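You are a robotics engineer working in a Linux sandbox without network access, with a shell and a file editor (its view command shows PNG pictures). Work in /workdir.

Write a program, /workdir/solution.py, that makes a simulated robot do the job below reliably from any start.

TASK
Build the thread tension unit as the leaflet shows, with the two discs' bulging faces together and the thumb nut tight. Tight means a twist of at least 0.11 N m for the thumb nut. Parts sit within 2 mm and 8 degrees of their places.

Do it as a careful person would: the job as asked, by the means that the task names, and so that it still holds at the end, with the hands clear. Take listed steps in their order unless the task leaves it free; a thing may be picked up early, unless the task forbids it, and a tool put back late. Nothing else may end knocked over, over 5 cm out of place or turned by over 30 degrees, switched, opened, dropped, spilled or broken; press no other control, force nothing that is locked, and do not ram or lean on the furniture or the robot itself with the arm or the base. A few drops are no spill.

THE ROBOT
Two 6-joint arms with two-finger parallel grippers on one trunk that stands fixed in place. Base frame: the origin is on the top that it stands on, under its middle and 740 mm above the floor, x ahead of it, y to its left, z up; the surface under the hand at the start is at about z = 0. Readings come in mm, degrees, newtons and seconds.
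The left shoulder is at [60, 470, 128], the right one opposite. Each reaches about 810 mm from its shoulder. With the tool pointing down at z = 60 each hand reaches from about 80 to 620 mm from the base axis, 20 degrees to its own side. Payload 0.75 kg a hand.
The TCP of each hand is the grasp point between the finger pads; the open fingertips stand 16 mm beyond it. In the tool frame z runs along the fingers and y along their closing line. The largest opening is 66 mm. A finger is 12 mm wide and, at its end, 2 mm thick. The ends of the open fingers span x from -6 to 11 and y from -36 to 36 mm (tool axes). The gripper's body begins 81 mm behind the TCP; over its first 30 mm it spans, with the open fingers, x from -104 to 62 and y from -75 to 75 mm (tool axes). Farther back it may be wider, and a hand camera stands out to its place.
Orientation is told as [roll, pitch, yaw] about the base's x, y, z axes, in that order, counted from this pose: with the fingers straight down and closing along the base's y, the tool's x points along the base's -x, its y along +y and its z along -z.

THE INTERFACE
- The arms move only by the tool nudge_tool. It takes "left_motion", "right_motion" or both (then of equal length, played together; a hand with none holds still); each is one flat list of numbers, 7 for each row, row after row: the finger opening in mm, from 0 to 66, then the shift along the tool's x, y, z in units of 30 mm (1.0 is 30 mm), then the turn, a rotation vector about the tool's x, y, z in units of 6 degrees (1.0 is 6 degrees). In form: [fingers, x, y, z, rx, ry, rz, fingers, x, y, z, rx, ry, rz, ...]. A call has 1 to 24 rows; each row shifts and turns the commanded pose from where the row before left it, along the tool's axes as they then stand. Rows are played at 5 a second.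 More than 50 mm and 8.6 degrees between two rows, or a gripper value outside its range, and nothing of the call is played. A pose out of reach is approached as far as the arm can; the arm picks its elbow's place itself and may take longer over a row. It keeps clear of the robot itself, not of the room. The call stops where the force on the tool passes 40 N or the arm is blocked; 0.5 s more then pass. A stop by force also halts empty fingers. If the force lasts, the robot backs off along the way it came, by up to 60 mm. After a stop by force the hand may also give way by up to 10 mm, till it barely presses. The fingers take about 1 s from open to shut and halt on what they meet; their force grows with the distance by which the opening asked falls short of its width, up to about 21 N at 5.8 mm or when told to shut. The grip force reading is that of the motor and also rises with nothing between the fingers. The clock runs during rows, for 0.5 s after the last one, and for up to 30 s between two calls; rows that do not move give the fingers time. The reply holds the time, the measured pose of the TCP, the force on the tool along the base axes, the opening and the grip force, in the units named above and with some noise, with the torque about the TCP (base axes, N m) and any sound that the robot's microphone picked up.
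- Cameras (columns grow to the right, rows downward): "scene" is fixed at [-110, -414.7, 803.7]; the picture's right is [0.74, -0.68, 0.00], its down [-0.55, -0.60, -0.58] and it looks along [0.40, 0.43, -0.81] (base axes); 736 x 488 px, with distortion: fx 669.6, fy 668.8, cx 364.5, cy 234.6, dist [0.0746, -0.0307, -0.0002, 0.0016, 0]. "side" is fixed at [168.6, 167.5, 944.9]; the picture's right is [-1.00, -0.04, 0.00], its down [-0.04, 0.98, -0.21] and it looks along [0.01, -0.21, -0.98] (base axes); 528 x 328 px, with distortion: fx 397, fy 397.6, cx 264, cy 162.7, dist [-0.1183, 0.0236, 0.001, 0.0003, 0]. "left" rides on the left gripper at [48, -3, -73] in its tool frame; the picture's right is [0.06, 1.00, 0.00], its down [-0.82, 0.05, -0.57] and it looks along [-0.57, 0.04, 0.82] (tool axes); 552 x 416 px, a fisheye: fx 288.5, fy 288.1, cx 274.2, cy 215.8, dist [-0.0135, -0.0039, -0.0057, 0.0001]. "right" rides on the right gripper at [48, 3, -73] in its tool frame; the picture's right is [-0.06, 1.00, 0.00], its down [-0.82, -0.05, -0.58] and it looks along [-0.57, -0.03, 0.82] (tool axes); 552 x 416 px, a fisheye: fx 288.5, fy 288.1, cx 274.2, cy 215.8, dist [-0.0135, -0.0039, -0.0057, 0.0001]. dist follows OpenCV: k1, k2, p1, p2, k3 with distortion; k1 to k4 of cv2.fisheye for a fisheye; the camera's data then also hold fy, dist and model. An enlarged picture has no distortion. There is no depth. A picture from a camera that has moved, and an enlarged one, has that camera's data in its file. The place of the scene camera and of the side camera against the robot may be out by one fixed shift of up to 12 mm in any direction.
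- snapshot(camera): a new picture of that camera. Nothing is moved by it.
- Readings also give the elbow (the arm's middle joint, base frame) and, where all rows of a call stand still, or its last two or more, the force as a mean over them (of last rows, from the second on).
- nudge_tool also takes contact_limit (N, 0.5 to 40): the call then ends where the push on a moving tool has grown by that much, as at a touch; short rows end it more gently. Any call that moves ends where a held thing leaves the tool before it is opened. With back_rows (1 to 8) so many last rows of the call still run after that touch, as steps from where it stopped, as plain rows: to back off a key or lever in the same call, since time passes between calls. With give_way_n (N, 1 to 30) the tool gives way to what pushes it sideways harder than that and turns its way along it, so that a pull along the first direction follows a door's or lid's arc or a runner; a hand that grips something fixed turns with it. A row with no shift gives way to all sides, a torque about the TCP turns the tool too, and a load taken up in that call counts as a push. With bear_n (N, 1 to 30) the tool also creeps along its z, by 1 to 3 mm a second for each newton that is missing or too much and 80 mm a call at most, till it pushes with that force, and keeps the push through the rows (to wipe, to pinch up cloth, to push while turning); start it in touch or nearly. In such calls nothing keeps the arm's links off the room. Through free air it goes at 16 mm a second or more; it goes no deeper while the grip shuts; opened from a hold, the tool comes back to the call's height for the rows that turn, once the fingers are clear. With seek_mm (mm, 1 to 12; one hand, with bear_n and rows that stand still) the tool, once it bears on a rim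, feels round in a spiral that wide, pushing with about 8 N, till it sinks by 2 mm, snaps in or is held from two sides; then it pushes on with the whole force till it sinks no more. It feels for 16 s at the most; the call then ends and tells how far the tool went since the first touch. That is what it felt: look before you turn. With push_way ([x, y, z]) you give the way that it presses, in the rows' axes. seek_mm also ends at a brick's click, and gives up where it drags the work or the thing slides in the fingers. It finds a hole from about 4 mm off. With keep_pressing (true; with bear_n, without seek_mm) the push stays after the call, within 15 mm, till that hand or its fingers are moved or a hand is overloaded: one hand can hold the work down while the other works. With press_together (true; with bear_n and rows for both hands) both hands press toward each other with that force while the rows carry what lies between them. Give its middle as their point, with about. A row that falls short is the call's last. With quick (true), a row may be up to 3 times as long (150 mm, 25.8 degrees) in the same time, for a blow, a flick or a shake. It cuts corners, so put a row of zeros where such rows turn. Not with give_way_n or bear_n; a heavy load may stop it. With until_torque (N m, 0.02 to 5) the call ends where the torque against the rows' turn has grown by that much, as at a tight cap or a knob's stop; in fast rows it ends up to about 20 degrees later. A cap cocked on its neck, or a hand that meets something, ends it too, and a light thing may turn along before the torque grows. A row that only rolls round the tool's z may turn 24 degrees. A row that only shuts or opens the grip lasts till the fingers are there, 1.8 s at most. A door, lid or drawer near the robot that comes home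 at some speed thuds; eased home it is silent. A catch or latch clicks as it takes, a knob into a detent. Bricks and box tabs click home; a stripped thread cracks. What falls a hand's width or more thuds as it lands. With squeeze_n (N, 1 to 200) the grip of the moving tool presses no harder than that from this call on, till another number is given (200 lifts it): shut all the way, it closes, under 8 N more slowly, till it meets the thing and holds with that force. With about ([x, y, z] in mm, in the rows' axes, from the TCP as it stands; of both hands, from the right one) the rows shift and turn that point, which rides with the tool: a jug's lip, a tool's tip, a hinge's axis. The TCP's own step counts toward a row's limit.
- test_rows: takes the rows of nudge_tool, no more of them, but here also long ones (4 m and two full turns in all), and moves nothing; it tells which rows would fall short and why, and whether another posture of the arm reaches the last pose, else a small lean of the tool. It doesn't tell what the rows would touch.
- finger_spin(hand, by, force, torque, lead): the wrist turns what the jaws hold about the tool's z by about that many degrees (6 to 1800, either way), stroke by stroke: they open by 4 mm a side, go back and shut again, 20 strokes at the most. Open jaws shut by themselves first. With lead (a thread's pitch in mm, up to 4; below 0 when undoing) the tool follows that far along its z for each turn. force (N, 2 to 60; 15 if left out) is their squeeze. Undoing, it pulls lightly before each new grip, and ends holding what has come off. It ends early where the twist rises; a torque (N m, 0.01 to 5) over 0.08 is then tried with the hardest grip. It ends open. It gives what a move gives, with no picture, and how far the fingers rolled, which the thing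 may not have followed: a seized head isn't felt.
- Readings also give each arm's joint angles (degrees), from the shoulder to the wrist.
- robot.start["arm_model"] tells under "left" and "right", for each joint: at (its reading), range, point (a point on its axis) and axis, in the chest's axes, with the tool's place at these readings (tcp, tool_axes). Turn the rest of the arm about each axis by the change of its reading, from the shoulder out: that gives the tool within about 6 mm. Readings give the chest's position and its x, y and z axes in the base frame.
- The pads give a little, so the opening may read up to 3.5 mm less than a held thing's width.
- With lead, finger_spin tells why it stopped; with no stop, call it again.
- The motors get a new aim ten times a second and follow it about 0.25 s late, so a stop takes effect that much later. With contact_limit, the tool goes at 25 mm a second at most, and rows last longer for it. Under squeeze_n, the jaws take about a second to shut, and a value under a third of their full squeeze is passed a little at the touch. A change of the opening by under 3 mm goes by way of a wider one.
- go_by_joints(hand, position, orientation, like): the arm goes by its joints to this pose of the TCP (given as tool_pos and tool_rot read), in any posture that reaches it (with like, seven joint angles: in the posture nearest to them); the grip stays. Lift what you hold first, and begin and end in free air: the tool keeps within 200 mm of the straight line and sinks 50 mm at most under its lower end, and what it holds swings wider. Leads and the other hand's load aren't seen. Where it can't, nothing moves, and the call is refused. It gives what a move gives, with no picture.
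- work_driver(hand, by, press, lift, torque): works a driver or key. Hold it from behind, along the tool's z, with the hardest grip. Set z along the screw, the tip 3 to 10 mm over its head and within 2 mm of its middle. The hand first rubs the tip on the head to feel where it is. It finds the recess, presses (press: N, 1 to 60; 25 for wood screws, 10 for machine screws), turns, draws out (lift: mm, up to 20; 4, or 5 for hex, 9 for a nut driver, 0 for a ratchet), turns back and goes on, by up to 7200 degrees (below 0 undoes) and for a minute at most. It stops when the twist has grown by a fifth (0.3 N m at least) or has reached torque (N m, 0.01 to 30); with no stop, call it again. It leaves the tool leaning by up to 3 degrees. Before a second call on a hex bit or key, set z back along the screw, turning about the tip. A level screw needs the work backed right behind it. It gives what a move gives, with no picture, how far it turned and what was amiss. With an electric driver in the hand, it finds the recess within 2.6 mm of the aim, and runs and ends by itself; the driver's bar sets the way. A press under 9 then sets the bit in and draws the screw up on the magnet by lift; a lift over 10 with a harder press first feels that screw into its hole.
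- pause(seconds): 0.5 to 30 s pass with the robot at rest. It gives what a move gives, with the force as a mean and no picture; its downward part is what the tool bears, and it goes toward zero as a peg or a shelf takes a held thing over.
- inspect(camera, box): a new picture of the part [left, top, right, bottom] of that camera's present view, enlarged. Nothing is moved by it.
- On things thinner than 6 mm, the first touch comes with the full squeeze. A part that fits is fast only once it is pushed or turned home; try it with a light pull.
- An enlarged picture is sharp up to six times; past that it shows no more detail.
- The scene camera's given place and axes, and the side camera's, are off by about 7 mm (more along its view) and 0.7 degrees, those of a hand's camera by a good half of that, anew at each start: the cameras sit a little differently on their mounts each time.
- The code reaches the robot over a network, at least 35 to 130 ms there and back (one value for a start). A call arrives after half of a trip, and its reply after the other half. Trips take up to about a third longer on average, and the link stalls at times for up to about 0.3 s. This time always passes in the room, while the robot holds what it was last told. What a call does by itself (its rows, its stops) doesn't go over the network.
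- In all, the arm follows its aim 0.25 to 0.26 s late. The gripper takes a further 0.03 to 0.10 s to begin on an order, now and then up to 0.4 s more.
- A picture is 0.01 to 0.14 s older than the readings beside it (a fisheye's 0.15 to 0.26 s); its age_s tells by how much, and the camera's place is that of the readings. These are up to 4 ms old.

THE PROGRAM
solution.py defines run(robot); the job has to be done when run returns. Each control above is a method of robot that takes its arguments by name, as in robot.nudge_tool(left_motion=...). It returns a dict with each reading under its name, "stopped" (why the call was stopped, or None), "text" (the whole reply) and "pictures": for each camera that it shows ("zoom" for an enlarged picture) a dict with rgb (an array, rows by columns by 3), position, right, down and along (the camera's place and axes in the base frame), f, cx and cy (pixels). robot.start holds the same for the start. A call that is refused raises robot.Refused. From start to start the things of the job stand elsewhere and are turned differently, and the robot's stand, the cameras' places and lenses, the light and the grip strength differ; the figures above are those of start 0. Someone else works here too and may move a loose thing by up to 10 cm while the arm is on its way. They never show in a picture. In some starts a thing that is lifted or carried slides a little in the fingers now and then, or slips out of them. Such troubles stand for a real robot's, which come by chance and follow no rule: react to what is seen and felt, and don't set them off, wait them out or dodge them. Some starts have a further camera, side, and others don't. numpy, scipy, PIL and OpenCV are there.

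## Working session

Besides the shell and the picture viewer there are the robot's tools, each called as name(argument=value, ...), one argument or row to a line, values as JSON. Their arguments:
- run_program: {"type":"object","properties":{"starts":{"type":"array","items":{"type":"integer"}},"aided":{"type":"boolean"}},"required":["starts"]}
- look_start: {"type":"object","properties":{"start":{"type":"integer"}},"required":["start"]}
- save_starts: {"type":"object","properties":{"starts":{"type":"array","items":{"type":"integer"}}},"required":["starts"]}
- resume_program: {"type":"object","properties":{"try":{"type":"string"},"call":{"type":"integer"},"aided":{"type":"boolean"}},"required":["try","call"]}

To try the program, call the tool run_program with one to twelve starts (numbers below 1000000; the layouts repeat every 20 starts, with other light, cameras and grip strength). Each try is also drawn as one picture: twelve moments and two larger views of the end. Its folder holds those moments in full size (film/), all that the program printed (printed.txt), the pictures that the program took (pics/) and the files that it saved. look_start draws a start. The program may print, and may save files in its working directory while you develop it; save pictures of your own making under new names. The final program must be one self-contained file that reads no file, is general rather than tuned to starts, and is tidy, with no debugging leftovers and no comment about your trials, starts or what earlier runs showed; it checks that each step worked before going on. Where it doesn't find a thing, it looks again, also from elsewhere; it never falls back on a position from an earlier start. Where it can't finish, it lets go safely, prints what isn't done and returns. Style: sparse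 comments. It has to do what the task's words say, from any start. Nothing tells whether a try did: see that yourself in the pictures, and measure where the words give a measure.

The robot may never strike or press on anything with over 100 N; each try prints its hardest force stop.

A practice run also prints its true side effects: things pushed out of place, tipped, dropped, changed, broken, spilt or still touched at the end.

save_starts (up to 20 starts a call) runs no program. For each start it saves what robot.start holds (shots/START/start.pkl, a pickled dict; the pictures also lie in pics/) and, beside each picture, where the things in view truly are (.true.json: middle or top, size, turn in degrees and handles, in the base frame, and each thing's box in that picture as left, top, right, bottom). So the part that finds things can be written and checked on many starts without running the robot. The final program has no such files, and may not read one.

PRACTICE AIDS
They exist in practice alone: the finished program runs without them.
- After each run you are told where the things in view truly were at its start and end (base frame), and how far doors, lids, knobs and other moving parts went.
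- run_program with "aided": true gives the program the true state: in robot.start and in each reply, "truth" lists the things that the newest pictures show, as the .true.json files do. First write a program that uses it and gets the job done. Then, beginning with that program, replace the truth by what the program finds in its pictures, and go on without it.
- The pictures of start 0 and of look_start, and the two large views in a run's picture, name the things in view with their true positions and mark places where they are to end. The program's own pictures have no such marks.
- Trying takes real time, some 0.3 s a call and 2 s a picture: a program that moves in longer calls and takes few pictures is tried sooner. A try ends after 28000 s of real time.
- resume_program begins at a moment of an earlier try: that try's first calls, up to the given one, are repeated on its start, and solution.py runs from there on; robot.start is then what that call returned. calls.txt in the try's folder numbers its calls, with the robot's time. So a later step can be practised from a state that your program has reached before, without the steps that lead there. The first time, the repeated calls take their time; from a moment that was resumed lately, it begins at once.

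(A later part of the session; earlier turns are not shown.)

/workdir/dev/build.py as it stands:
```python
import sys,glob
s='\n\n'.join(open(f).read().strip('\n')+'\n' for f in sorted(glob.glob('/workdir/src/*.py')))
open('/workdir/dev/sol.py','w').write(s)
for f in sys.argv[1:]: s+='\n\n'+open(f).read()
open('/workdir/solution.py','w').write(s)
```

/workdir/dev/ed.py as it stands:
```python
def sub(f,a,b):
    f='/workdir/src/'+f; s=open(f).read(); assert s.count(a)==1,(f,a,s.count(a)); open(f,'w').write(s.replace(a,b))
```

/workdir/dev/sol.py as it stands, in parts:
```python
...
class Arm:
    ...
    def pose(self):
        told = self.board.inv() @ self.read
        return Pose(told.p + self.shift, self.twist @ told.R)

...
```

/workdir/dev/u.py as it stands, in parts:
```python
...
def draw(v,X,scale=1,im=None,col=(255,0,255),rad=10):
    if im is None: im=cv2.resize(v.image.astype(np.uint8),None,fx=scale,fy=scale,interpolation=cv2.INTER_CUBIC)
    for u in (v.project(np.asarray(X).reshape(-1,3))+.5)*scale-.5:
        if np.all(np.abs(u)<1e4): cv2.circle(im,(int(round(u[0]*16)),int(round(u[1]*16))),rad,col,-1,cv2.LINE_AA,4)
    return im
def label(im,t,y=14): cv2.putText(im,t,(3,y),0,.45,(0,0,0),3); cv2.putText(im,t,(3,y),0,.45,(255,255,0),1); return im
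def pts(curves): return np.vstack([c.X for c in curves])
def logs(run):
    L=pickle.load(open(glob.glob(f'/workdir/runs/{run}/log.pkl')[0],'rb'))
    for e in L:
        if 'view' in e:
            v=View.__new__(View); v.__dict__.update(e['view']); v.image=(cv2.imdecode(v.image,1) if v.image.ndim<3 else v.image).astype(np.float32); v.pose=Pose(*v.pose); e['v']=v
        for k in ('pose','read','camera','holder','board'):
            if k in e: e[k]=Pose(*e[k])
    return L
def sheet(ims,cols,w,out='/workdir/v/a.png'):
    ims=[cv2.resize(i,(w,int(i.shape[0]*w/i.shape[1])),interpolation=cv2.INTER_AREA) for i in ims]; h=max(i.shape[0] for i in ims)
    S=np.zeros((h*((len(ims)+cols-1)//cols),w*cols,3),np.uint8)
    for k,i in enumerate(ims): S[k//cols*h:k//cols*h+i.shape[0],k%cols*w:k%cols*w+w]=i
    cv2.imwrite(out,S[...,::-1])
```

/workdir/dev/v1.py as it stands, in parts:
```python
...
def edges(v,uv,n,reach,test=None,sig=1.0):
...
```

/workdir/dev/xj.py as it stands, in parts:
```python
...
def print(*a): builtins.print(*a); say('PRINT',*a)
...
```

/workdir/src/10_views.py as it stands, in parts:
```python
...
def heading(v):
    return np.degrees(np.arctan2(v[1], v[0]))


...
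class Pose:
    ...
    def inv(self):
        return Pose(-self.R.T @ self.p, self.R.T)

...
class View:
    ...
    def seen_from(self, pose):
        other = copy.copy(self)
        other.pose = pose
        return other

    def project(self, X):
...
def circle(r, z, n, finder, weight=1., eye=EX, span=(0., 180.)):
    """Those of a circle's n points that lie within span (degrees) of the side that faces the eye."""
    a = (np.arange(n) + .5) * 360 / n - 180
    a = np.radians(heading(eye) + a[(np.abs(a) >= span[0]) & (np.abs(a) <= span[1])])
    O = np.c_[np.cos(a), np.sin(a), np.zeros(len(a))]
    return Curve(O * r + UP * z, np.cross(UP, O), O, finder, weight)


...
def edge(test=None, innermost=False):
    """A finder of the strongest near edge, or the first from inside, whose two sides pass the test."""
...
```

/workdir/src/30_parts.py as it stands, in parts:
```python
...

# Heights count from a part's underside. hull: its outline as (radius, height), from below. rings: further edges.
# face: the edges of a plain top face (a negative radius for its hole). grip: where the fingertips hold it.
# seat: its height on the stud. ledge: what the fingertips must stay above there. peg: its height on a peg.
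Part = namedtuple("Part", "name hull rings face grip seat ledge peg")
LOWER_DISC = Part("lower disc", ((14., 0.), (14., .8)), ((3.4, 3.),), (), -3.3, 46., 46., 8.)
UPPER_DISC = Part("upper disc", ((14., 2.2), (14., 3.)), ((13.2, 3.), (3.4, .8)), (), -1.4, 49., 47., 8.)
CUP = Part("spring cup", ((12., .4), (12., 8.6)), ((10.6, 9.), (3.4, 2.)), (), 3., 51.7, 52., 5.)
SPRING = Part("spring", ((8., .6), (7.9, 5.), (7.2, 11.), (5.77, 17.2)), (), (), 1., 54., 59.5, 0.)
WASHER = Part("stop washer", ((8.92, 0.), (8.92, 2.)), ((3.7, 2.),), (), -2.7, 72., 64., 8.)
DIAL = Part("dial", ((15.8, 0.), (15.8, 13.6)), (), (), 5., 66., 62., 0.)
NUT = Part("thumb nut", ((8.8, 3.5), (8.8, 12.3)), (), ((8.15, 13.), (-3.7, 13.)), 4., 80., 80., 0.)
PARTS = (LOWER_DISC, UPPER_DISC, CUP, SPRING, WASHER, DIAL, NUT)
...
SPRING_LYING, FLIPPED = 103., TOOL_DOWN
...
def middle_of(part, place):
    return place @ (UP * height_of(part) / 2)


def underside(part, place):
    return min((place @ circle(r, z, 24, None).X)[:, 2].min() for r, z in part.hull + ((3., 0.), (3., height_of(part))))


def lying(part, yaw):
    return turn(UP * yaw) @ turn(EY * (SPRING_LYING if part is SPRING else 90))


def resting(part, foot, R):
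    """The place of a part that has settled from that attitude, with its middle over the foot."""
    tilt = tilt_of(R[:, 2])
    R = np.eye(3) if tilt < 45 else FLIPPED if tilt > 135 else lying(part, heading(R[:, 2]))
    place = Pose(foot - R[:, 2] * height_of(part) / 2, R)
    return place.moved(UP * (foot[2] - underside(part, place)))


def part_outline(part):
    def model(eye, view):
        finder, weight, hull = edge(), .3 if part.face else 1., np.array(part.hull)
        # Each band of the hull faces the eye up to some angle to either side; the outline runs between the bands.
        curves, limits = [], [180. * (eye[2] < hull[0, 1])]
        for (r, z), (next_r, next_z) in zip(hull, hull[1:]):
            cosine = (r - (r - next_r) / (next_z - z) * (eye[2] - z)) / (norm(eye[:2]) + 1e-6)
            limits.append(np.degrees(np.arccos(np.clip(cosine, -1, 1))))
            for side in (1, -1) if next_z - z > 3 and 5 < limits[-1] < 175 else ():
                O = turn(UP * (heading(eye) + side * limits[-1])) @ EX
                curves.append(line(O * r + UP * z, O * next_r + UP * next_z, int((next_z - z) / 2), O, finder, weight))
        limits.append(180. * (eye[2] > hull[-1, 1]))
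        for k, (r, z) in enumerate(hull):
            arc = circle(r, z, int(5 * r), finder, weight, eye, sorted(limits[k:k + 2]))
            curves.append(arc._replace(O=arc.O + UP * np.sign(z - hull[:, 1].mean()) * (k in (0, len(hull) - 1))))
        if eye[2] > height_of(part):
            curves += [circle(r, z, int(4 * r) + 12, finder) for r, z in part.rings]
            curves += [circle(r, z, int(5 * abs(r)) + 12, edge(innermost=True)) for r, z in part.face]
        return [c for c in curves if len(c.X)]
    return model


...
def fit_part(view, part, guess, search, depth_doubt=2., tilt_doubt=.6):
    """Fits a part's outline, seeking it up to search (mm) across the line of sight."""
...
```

```bash
cd /workdir && for r in 018 020 022 024 025 028 037; do for d in runs/${r}_*; do grep -h "Once more\|Stopped" $d/printed.txt | sort | uniq -c | sed "s|^|$(basename $d) |"; done; done | cut -c1-130; cat dev/xdrop.py | head -50
```

```text
020_start0       1 Once more, as the left arm was stopped: stopped in row 6 (left hand): the force on the tool passed its limit at
020_start0       1 Once more, as the left arm was stopped: stopped in row 7 (left hand): the force on the tool passed its limit at
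020_start0       1 Once more, as the left arm was stopped: stopped in row 7 (left hand): the force on the tool passed its limit at
020_start0       1 Once more, as the left arm was stopped: stopped in row 7 (left hand): the force on the tool passed its limit at
020_start0       1 Once more, as the left arm was stopped: stopped in row 7 (left hand): the force on the tool passed its limit at
020_start0       1 Once more, as the lower disc did not go over the stud.
020_start0       1 Stopped, as the left arm was stopped: stopped in row 7 (left hand): the force on the tool passed its limit at 4
020_start2       1 Once more, as the thumb nut is not where it was seen.
020_start4       1 Once more, as the lower disc did not go over the stud.
020_start4       1 Once more, as the stop washer did not go over the stud.
020_start7       4 Once more, as no hand can get at the lying spring.
020_start7       1 Once more, as the lower disc did not go over the stud.
020_start7       1 Once more, as the spring is not where it was seen.
020_start7       1 Stopped, as no hand can get at the lying spring.
020_start9       1 Once more, as the left arm was stopped: stopped in row 6 (left hand): the force on the tool passed its limit at
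020_start9       1 Once more, as the left arm was stopped: stopped in row 7 (left hand): the force on the tool passed its limit at
020_start9       3 Once more, as the left arm was stopped: stopped in row 7 (left hand): the force on the tool passed its limit at
020_start9       1 Stopped, as the left arm was stopped: stopped in row 6 (left hand): the force on the tool passed its limit at 4
022_start20       1 Once more, as the spring is not seated on the stud.
022_start20       3 Once more, as the spring is not to be seen.
022_start20       1 Once more, as the spring is not where it was seen.
022_start20       1 Stopped, as the spring is not to be seen.
022_start21       1 Once more, as the spring is not seated on the stud.
022_start21       4 Once more, as the spring is not to be seen.
022_start21       1 Stopped, as the spring is not to be seen.
022_start27       3 Once more, as something is in the way at the spring.
022_start27       1 Once more, as the left arm was stopped.
022_start27       1 Once more, as the spring is not where it was seen.
022_start27       1 Stopped, as something is in the way at the spring.
022_start28       2 Once more, as the thumb nut is not to be seen.
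022_start28       3 Once more, as the thumb nut is not where it was seen.
022_start28       1 Stopped, as the thumb nut is not to be seen.
022_start29       1 Once more, as the spring is not seated on the stud.
022_start29       3 Once more, as the spring is not to be seen.
022_start29       1 Once more, as the spring is not where it was seen.
022_start29       1 Stopped, as the spring is not to be seen.
022_start30       1 Once more, as the spring is not seated on the stud.
022_start30       4 Once more, as the spring is not to be seen.
022_start30       1 Stopped, as the spring is not to be seen.
022_start31       1 Once more, as the spring cup is not seated on the stud.
022_start31       4 Once more, as the spring cup is not to be seen.
022_start31       1 Stopped, as the spring cup is not to be seen.
022_start32       1 Once more, as the spring is not seated on the stud.
022_start32       4 Once more, as the spring is not to be seen.
022_start32       1 Stopped, as the spring is not to be seen.
022_start33       1 Once more, as the spring is not seated on the stud.
022_start33       4 Once more, as the spring is not to be seen.
022_start33       1 Stopped, as the spring is not to be seen.
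022_start34       1 Once more, as the dial is not in the fingers.
022_start34       1 Once more, as the dial is not to be seen.
022_start34       3 Once more, as the dial is not where it was seen.
022_start34       1 Stopped, as the dial is not where it was seen.
024_start40       1 Once more, as the spring is not where it was seen.
024_start55       1 Once more, as the holder is not where it was seen.
024_start55       3 Once more, as the lower disc could not be lined up with the stud.
024_start55       1 Once more, as the right arm was stopped.
024_start55       1 Stopped, as something is in the way at the lower disc.
024_start57       1 Once more, as the upper disc is not where it was seen.
025_start41       1 Once more, as the dial is not where it was seen.
025_start49       1 Once more, as the lower disc is not where it was seen.
025_start53       1 Once more, as the lower disc is not where it was seen.
025_start53       1 Once more, as the spring did not go over the stud.
028_start100       1 Once more, as the left arm was stopped.
028_start100       5 Once more, as the spring could not be taken up.
028_start100       1 Once more, as the spring is not where it was seen.
028_start100       1 Stopped, as the spring could not be taken up.
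028_start105       4 Once more, as a pose is out of reach.
028_start105       1 Once more, as the left arm was stopped.
028_start105       1 Once more, as the right arm was stopped.
028_start105       1 Once more, as the spring could not be taken up.
028_start105       2 Stopped, as a pose is out of reach.
037_start111       1 Once more, as the holder is not where it was seen.
037_start112       1 Once more, as the right arm was stopped (the held thing left the tool).
037_start112       1 Once more, as the spring is not where it was seen.
037_start116       1 Once more, as the thumb nut is not where it was seen.
037_start125       1 Once more, as the dial did not go over the stud.
def run(robot):
    S=Spy(robot); J=Job(S); rng=np.random.default_rng(int(abs(robot.start['left_tool_pos'][0])*1000))
    try:
        J.survey(J.loose); out=[]
        for part in PARTS:
            try:
                CTX['part']=part.name
                if part not in J.places: continue
                arm,R,onward=J.plan(part,J.places[part].p+UP*part.grip)
                J.recognise(arm,J.hover(arm,part,R),part)
                if lies(J.places[part]): continue
                J.grasp(arm,part,J.places[part].p+UP*(part.grip+.6),R)
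                mode=rng.integers(3)
                if mode==0: pass
                elif mode==1: arm.move([arm.pose.moved(UP*35)])
                else: arm.move([arm.within_reach(raised(arm.pose).moved((J.holder.p-arm.pose.p)*(1,1,0)*rng.uniform(.1,.6)))])
                p0=J.board@(arm.pose@J.held.p)
                arm.play([arm.aim.moved(UP*15)],arm.opening+6); arm.play([],rest=8); J.carrier=None
                arm.picture(); T=true_of(NAMES[part]); T=min(T,key=lambda t:norm(np.array(t[0][:2])-p0[:2])) if T else None
                out.append('%s h%d: %s'%(part.name,p0[2],T and 'd%d z%d t%d'%(norm(np.array(T[0][:2])-p0[:2]),T[0][2],T[2])))
                arm.slide(raised(arm.pose),step=12.)
            except Trouble as t: out.append('%s %s'%(part.name,t)); J.recover(part)
        builtins.print('; '.join(out)); CTX['part']='after'; J.survey([DIAL])
    except Exception: builtins.print(traceback.format_exc()[-500:])
    finally: pickle.dump(LOG,open('log.pkl','wb'))
```

```bash
cd /workdir && cat dev/t34.py dev/xf.py | cut -c1-220; cd dev; python3 - <<'E'
from u import *
for r in sorted(glob.glob('/workdir/runs/036*')):
    L=pickle.load(open(r+'/log.pkl','rb'))
    print(r[-2:],[(i,e['part'][:6],e.get('true')) for i,e in enumerate(L) if 'true' in e])
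E
```

```text
from u import *
ims=[]; seen={}
for s in (22,24,26,35,36):
    L=logs('036_start%d'%s)
    for k,e in enumerate(L):
        if 'true' in e:
            t=e['true'][-1][2] if e['part']!='spring' else [x for x in e['true']][-1][2]
            key=(e['part'],t); seen[key]=seen.get(key,0)+1
            if seen[key] in (1,4): 
                im=e['v'].image.astype(np.uint8); h=im.shape[0]; ims.append((key,label(im[h//6:h*5//6,h//6:h*5//6].copy(),'%d #%d %s %s'%(s,k,*key))))
print(seen); sheet([i for _,i in sorted(ims,key=lambda x:x[0])],6,270)
def true_foot(J,part):
    T=true_of(NAMES[part]); p=J.places[part].p if part in J.places else J.sightings[part].place
    c,_,tilt=min(T,key=lambda t:norm((J.board.inv()@np.array(t[0])-p)[:2])); return J.board.inv()@np.array(c),tilt
def looks(J,part,n=2):
    CTX['step']='data'
    for k in range(n):
        arm,R,_=J.plan(part,J.places[part].p*(1,1,0)+UP*15)
        R=turn(UP*(k*70))@R
        if not J.rate(arm,tool_with(TIPS,J.places[part].p*(1,1,0)+UP*30,R),40,part)>-1e9: continue
        v=J.hover(arm,part,R); LOG[v.index]['true']=true_of(NAMES[part]); LOG[v.index]['guess']=pk(J.places[part])
    CTX['step']=''; return arm,v
def tip_over(J,part):
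    """turn away from upright"""
    place=J.places[part]; h=height_of(part)
    M=Pose(UP*h,FLIPPED); fake=place@M
    arm,R,last,turned=J.turning_grip(part,fake)
    view=J.hover(arm,part,R); fit=fit_part(view,part,place,12,2.,5.); J.settle(arm,view,part,fit)
    J.grasp(arm,part,turning_tips(part,J.places[part],R),R)
    J.set_down(part,last); return turned
def all_tiles(J):
    CTX['part']='after'
    for cam,view in J.lookouts():
        if cam not in ('scene','side'): break
        for box in tiles(view,search_area()): J.enlarged(cam,view,box)
        if cam=='side' or 'side' not in J.robot.start['pictures']: break
def run(robot):
    S=Spy(robot); J=Job(S); out=[]
    try:
        J.survey(J.loose)
        for stage in range(2):
            for part in (CUP,SPRING,DIAL,NUT):
                CTX['part']=part.name; say('=====',part.name,stage)
                try:
                    if stage==0:
                        arm,R,onward=J.plan(part,J.places[part].p+UP*part.grip)
                        J.recognise(arm,J.hover(arm,part,R),part)
                    t=tip_over(J,part); c,tilt=true_foot(J,part)
                    out.append('%s %d t%d d%d'%(part.name[-6:],t,tilt,norm((c-middle_of(part,J.places[part]))[:2])))
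                    J.places[part]=resting(part,c*(1,1,0)+UP*MAT_Z,J.places[part].R)
                    looks(J,part)
                except Trouble as e:
                    out.append(part.name+' '+str(e)[-40:]); P=J.places.get(part)
                    if J.carrier: J.let_go(50,30)
                    for a in J.arms:
                        if not a.parked: a.slide(raised(a.pose),step=12.)
            all_tiles(J)
    except Exception as e: out.append(repr(e)[:150]); say(traceback.format_exc())
    finally: pickle.dump(LOG,open('log.pkl','wb')); builtins.print('; '.join(out))
22 [(25, 'spring', [([223.0, -178.0, 23.0], 2.0, 90)]), (27, 'spring', [([223.0, -178.0, 23.0], 2.0, 90)]), (36, 'spring', [([319.0, -181.0, 18.0], -28.0, 103)]), (38, 'spring', [([319.0, -181.0, 18.0], -28.0, 103)]), (47, 'dial', [([255.0, 339.0, 18.0], 159.0, 180)]), (49, 'dial', [([255.0, 339.0, 18.0], 159.0, 180)]), (58, 'thumb ', [([332.0, 308.0, 20.0], -2.0, 90)]), (95, 'spring', [([131.0, 145.0, 16.0], -122.0, 180)]), (97, 'spring', [([131.0, 145.0, 16.0], -122.0, 180)]), (104, 'spring', [([309.0, -170.0, 20.0], 10.0, 180)]), (106, 'spring', [([309.0, -170.0, 20.0], 10.0, 180)]), (113, 'dial', [([258.0, 314.0, 27.0], 171.0, 90)]), (115, 'dial', [([258.0, 314.0, 27.0], 171.0, 90)]), (122, 'thumb ', [([135.0, 263.0, 18.0], -172.0, 180)]), (124, 'thumb ', [([135.0, 263.0, 18.0], -172.0, 180)])]
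24 [(20, 'spring', [([204.0, 9.0, 23.0], 51.0, 91)]), (22, 'spring', [([212.0, 19.0, 23.0], 50.0, 90)]), (31, 'spring', [([184.0, 150.0, 19.0], -83.0, 103)]), (33, 'spring', [([184.0, 150.0, 19.0], -83.0, 103)]), (48, 'thumb ', [([380.0, 300.0, 20.0], -179.0, 90)]), (50, 'thumb ', [([380.0, 300.0, 20.0], -179.0, 90)])]
26 [(25, 'spring', [([312.0, -233.0, 16.0], -8.0, 0)]), (27, 'spring', [([312.0, -233.0, 16.0], -8.0, 0)]), (38, 'spring', [([339.0, 269.0, 19.0], -41.0, 103)]), (47, 'dial', [([261.0, 264.0, 27.0], -15.0, 90)]), (49, 'dial', [([261.0, 264.0, 27.0], -15.0, 90)]), (58, 'thumb ', [([177.0, 273.0, 20.0], 91.0, 90)]), (60, 'thumb ', [([177.0, 273.0, 20.0], 91.0, 90)]), (100, 'spring', [([263.0, 181.0, 18.0], 168.0, 103)]), (102, 'spring', [([263.0, 181.0, 18.0], 168.0, 103)]), (109, 'dial', [([363.0, 261.0, 18.0], 78.0, 180)])]
35 [(26, 'spring', [([291.0, -175.0, 23.0], -11.0, 90)]), (28, 'spring', [([291.0, -175.0, 23.0], -11.0, 90)]), (45, 'thumb ', [([144.0, 261.0, 20.0], -70.0, 90)]), (47, 'thumb ', [([144.0, 261.0, 20.0], -70.0, 90)]), (82, 'spring', [([296.0, -170.0, 16.0], -34.0, 180)]), (84, 'spring', [([296.0, -170.0, 16.0], -34.0, 180)]), (91, 'spring', [([283.0, 316.0, 18.0], -7.0, 103)]), (93, 'spring', [([283.0, 316.0, 18.0], -7.0, 103)]), (100, 'dial', [([116.0, 95.0, 27.0], 40.0, 90)]), (102, 'dial', [([116.0, 95.0, 27.0], 40.0, 90)]), (109, 'thumb ', [([142.0, 259.0, 18.0], -137.0, 180)]), (111, 'thumb ', [([142.0, 259.0, 18.0], -137.0, 180)])]
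36 [(23, 'spring', [([245.0, 157.0, 23.0], 94.0, 90)]), (25, 'spring', [([245.0, 157.0, 23.0], 94.0, 90)]), (34, 'spring', [([234.0, 275.0, 18.0], -74.0, 103)]), (36, 'spring', [([234.0, 275.0, 18.0], -74.0, 103)]), (45, 'dial', [([242.0, 31.0, 27.0], -125.0, 90)]), (47, 'dial', [([242.0, 31.0, 27.0], -125.0, 90)]), (56, 'thumb ', [([248.0, 69.0, 20.0], 58.0, 90)]), (91, 'spring', [([355.0, 186.0, 23.0], -132.0, 90)]), (93, 'spring', [([355.0, 186.0, 23.0], -132.0, 90)]), (100, 'spring', [([244.0, 308.0, 20.0], -55.0, 180)]), (102, 'spring', [([244.0, 308.0, 20.0], -55.0, 180)]), (111, 'dial', [([244.0, -165.0, 18.0], -9.0, 180)]), (113, 'dial', [([244.0, -165.0, 18.0], -9.0, 180)]), (120, 'thumb ', [([240.0, 110.0, 20.0], 58.0, 90)]), (122, 'thumb ', [([240.0, 110.0, 20.0], 58.0, 90)])]
```

```bash
cd /workdir/dev && python3 - <<'E'
from ed import sub
sub('30_parts.py','''# Heights count from a part's underside. hull: its outline as (radius, height), from below. rings: further edges.
# face: the edges of a plain top face (a negative radius for its hole). grip: where the fingertips hold it.
# seat: its height on the stud. ledge: what the fingertips must stay above there. peg: its height on a peg.
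Part = namedtuple("Part", "name hull rings face grip seat ledge peg")''','''# Heights count from a part's underside. hull: its outline as (radius, height), from below. rings: further edges.
# face: the edges of a plain top face (a negative radius for its hole). grip: where the fingertips hold it.
# seat: its height on the stud. ledge: what the fingertips must stay above there. peg: its height on a peg.
# under: the edges that show from below.
Part = namedtuple("Part", "name hull rings face grip seat ledge peg under", defaults=((),))''')
sub('30_parts.py','3., 51.7, 52., 5.)','3., 51.7, 52., 5., ((3.4, 0.),))')
sub('30_parts.py','5., 66., 62., 0.)','5., 66., 62., 0., ((13., 0.),))')
sub('30_parts.py','4., 80., 80., 0.)','4., 80., 80., 0., ((7., 0.), (3.7, 0.)))')
sub('30_parts.py','''            curves += [circle(r, z, int(5 * abs(r)) + 12, edge(innermost=True)) for r, z in part.face]
''','''            curves += [circle(r, z, int(5 * abs(r)) + 12, edge(innermost=True)) for r, z in part.face]
        elif eye[2] < 0:
            curves += [circle(r, z, int(4 * r) + 12, finder) for r, z in part.under]
''')
E
cd .. && python3 dev/build.py && cd dev && cat > t40.py <<'E'
from u import *
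from multiprocessing import Pool
P={p.name:p for p in PARTS}
def cases():
    C=[]
    for s in (22,24,26,35,36):
        for k,e in enumerate(logs('036_start%d'%s)):
            if 'true' in e and e['part']!='spring': C.append((s,k,e['v'],e['part'],Pose(*e['guess']),e['true'][0][2]))
    for s in (110,111,113,114,115,120):
        for k,e in enumerate(logs('037_start%d'%s)):
            if e.get('step')=='hover' and e.get('kind')=='near' and e['part'] in ('spring cup','dial','thumb nut') and e.get('fits') and e['fits'][0]['share']>.5:
                f=e['fits'][0]; C.append((s,k,e['v'].seen_from(Pose(*f['cam'])),e['part'],Pose(*f['pose']),0))
    return C
def one(c):
    s,k,v,name,g,t=c; part=P[name]; foot=middle_of(part,g)*(1,1,0); foot[2]=underside(part,g)
    Rs=[np.eye(3),FLIPPED]+[lying(part,y) for y in range(0,360,20)]
    F=[fit_part(v,part,resting(part,foot,R),12,3.,.6 if i<2 else 6.) for i,R in enumerate(Rs)]
    sh=np.array([f.share for f in F]); b=2+sh[2:].argmax(); opp=max(sh[2+(b-2+9+d)%18] for d in (-1,0,1))
    best=F[sh.argmax()]; im=draw(v,best.pose@pts(part_outline(part)(best.pose.inv()@v.pose.p,v)),1,rad=12)
    u=v.project(middle_of(part,best.pose)).astype(int); u=np.clip(u,130,v.size-130); im=im[u[1]-130:u[1]+130,u[0]-130:u[0]+130].copy()
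    return (name,t),'%d #%d %s t%d: up %.2f flip %.2f lie %.2f (yaw %d; guess %d) opp %.2f'%(s,k,name[-5:],t,sh[0],sh[1],sh[b],heading(F[b].pose.R[:,2]),heading(g.R[:,2]),opp),label(im,'%d #%d t%d'%(s,k,t))
if __name__=='__main__':
    C=cases(); R=sorted(Pool(2).map(one,C),key=lambda r:r[0])
    for r in R: print(r[1])
    sheet([r[2] for r in R if r[0][1]],9,170)
E
time python3 t40.py
```

```text
110 #65 dial t0: up 0.77 flip 0.54 lie 0.54 (yaw 177; guess -147) opp 0.43
111 #74 dial t0: up 0.78 flip 0.51 lie 0.44 (yaw -139; guess 106) opp 0.32
113 #56 dial t0: up 0.81 flip 0.54 lie 0.40 (yaw -177; guess 147) opp 0.30
114 #59 dial t0: up 0.75 flip 0.48 lie 0.45 (yaw 79; guess 97) opp 0.33
115 #52 dial t0: up 0.66 flip 0.53 lie 0.55 (yaw 81; guess 102) opp 0.39
120 #61 dial t0: up 0.75 flip 0.57 lie 0.44 (yaw 100; guess 147) opp 0.39
22 #113 dial t90: up 0.35 flip 0.36 lie 0.82 (yaw -98; guess 0) opp 0.68
22 #115 dial t90: up 0.41 flip 0.42 lie 0.81 (yaw -99; guess 0) opp 0.57
26 #47 dial t90: up 0.31 flip 0.35 lie 0.62 (yaw 77; guess 74) opp 0.55
26 #49 dial t90: up 0.41 flip 0.28 lie 0.52 (yaw -139; guess 74) opp 0.46
35 #100 dial t90: up 0.47 flip 0.35 lie 0.59 (yaw 0; guess 131) opp 0.46
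35 #102 dial t90: up 0.43 flip 0.44 lie 0.53 (yaw -138; guess 131) opp 0.48
36 #45 dial t90: up 0.46 flip 0.45 lie 0.70 (yaw 142; guess 144) opp 0.55
36 #47 dial t90: up 0.35 flip 0.28 lie 0.56 (yaw 141; guess 144) opp 0.56
22 #47 dial t180: up 0.40 flip 0.37 lie 0.49 (yaw 99; guess 87) opp 0.37
22 #49 dial t180: up 0.81 flip 0.82 lie 0.48 (yaw 160; guess 87) opp 0.37
26 #109 dial t180: up 0.69 flip 0.46 lie 0.47 (yaw 139; guess 0) opp 0.41
36 #111 dial t180: up 0.73 flip 0.77 lie 0.50 (yaw 57; guess 0) opp 0.41
36 #113 dial t180: up 0.74 flip 0.63 lie 0.52 (yaw -58; guess 0) opp 0.50
26 #25 g cup t0: up 0.86 flip 0.61 lie 0.42 (yaw -119; guess -101) opp 0.42
26 #27 g cup t0: up 0.85 flip 0.60 lie 0.45 (yaw 79; guess -101) opp 0.38
110 #39 g cup t0: up 0.93 flip 0.76 lie 0.51 (yaw 59; guess -90) opp 0.44
111 #50 g cup t0: up 0.92 flip 0.54 lie 0.59 (yaw -141; guess -47) opp 0.43
113 #35 g cup t0: up 0.83 flip 0.68 lie 0.44 (yaw 82; guess -6) opp 0.40
114 #35 g cup t0: up 0.91 flip 0.75 lie 0.53 (yaw 42; guess -112) opp 0.48
115 #29 g cup t0: up 0.86 flip 0.62 lie 0.42 (yaw -21; guess -56) opp 0.37
120 #35 g cup t0: up 0.90 flip 0.69 lie 0.57 (yaw 77; guess -70) opp 0.44
22 #25 g cup t90: up 0.24 flip 0.30 lie 0.75 (yaw 92; guess -87) opp 0.50
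22 #27 g cup t90: up 0.28 flip 0.31 lie 0.72 (yaw 92; guess -87) opp 0.71
24 #22 g cup t90: up 0.11 flip 0.17 lie 0.24 (yaw -81; guess 140) opp 0.19
35 #26 g cup t90: up 0.37 flip 0.38 lie 0.82 (yaw -100; guess -98) opp 0.75
35 #28 g cup t90: up 0.36 flip 0.25 lie 0.68 (yaw 80; guess -98) opp 0.61
36 #23 g cup t90: up 0.28 flip 0.34 lie 0.72 (yaw 3; guess -177) opp 0.60
36 #25 g cup t90: up 0.33 flip 0.27 lie 0.76 (yaw 3; guess -177) opp 0.70
36 #91 g cup t90: up 0.34 flip 0.31 lie 0.90 (yaw -41; guess -41) opp 0.48
36 #93 g cup t90: up 0.33 flip 0.41 lie 0.62 (yaw -41; guess -41) opp 0.54
24 #20 g cup t91: up 0.12 flip 0.23 lie 0.57 (yaw -160; guess 140) opp 0.38
22 #95 g cup t180: up 0.38 flip 0.67 lie 0.44 (yaw 80; guess 0) opp 0.42
22 #97 g cup t180: up 0.51 flip 0.87 lie 0.47 (yaw 160; guess 0) opp 0.41
35 #82 g cup t180: up 0.41 flip 0.68 lie 0.47 (yaw 82; guess 0) opp 0.47
35 #84 g cup t180: up 0.36 flip 0.66 lie 0.43 (yaw 77; guess 0) opp 0.41
110 #73 b nut t0: up 0.67 flip 0.39 lie 0.42 (yaw 21; guess -81) opp 0.40
111 #82 b nut t0: up 0.70 flip 0.42 lie 0.41 (yaw -82; guess -62) opp 0.37
111 #87 b nut t0: up 0.63 flip 0.46 lie 0.42 (yaw -84; guess 1) opp 0.37
113 #63 b nut t0: up 0.60 flip 0.41 lie 0.48 (yaw -119; guess 148) opp 0.34
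114 #68 b nut t0: up 0.72 flip 0.48 lie 0.48 (yaw 161; guess -54) opp 0.46
114 #73 b nut t0: up 0.75 flip 0.47 lie 0.43 (yaw 20; guess -44) opp 0.40
115 #61 b nut t0: up 0.67 flip 0.42 lie 0.48 (yaw -159; guess -111) opp 0.43
120 #68 b nut t0: up 0.62 flip 0.44 lie 0.58 (yaw -140; guess -62) opp 0.38
22 #58 b nut t90: up 0.29 flip 0.41 lie 0.67 (yaw 0; guess 89) opp 0.45
24 #48 b nut t90: up 0.28 flip 0.31 lie 0.37 (yaw -159; guess 96) opp 0.32
24 #50 b nut t90: up 0.36 flip 0.34 lie 0.41 (yaw 139; guess 96) opp 0.35
26 #58 b nut t90: up 0.35 flip 0.40 lie 0.53 (yaw 0; guess 179) opp 0.41
26 #60 b nut t90: up 0.37 flip 0.44 lie 0.67 (yaw -178; guess 179) opp 0.48
35 #45 b nut t90: up 0.39 flip 0.47 lie 0.75 (yaw -159; guess -158) opp 0.65
35 #47 b nut t90: up 0.36 flip 0.48 lie 0.66 (yaw -159; guess -158) opp 0.42
36 #56 b nut t90: up 0.40 flip 0.43 lie 0.52 (yaw 160; guess 147) opp 0.46
36 #120 b nut t90: up 0.37 flip 0.42 lie 0.66 (yaw 62; guess 147) opp 0.54
36 #122 b nut t90: up 0.36 flip 0.35 lie 0.68 (yaw -179; guess 147) opp 0.59
22 #122 b nut t180: up 0.60 flip 0.52 lie 0.54 (yaw -160; guess 0) opp 0.49
22 #124 b nut t180: up 0.36 flip 0.38 lie 0.52 (yaw -78; guess 0) opp 0.38
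35 #109 b nut t180: up 0.48 flip 0.47 lie 0.47 (yaw -100; guess 0) opp 0.35
35 #111 b nut t180: up 0.53 flip 0.58 lie 0.47 (yaw -59; guess 0) opp 0.40
real	1m11.295s
user	2m11.248s
sys	0m1.856s
```

View /workdir/v/a.png

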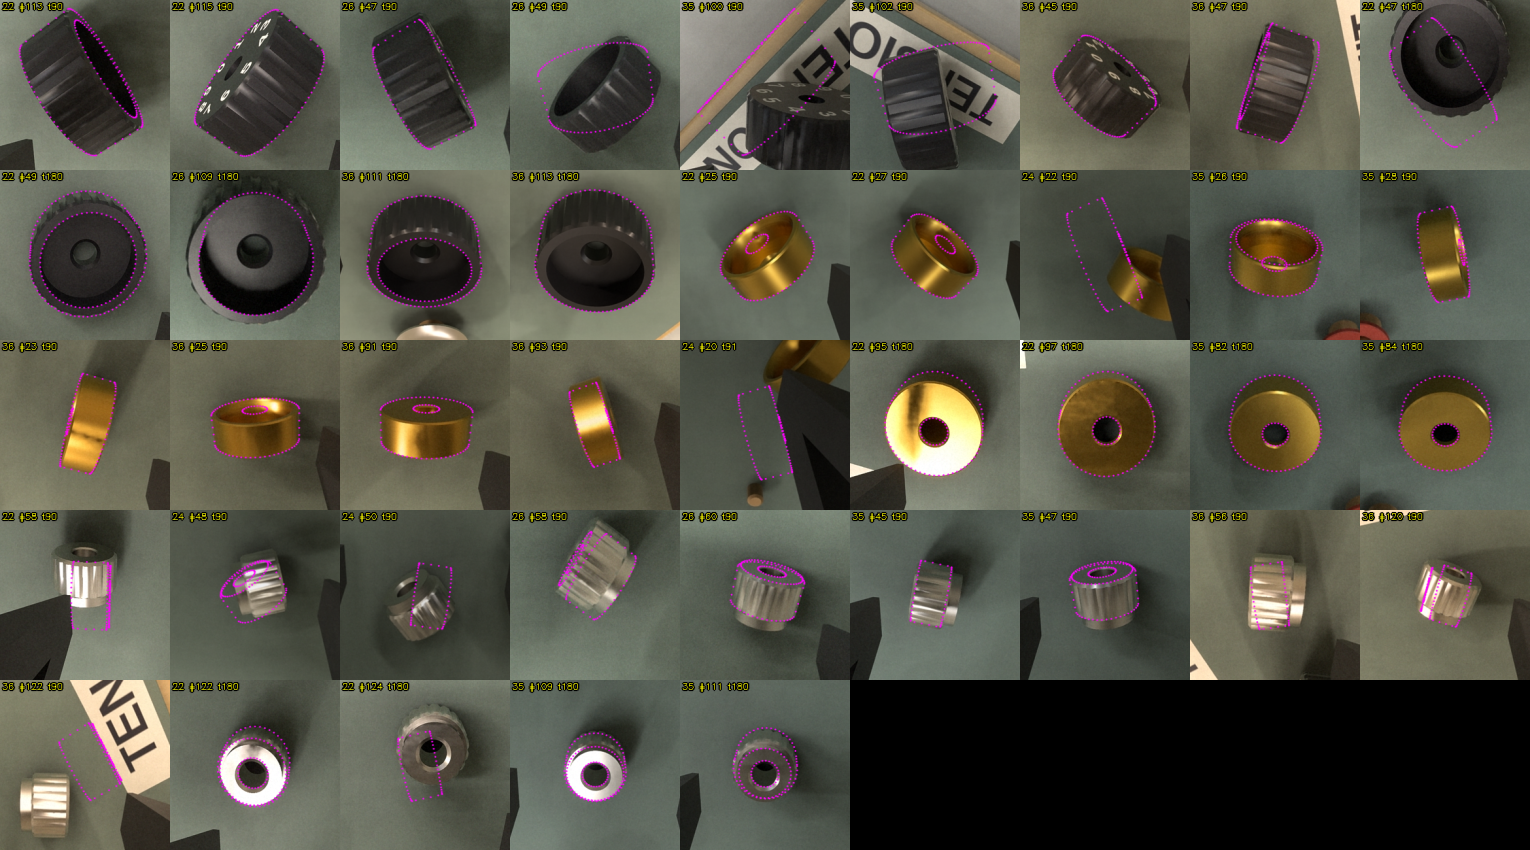

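```bash
cd /workdir; python3 dev/build.py dev/xj.py
```

```text
(no output)
```

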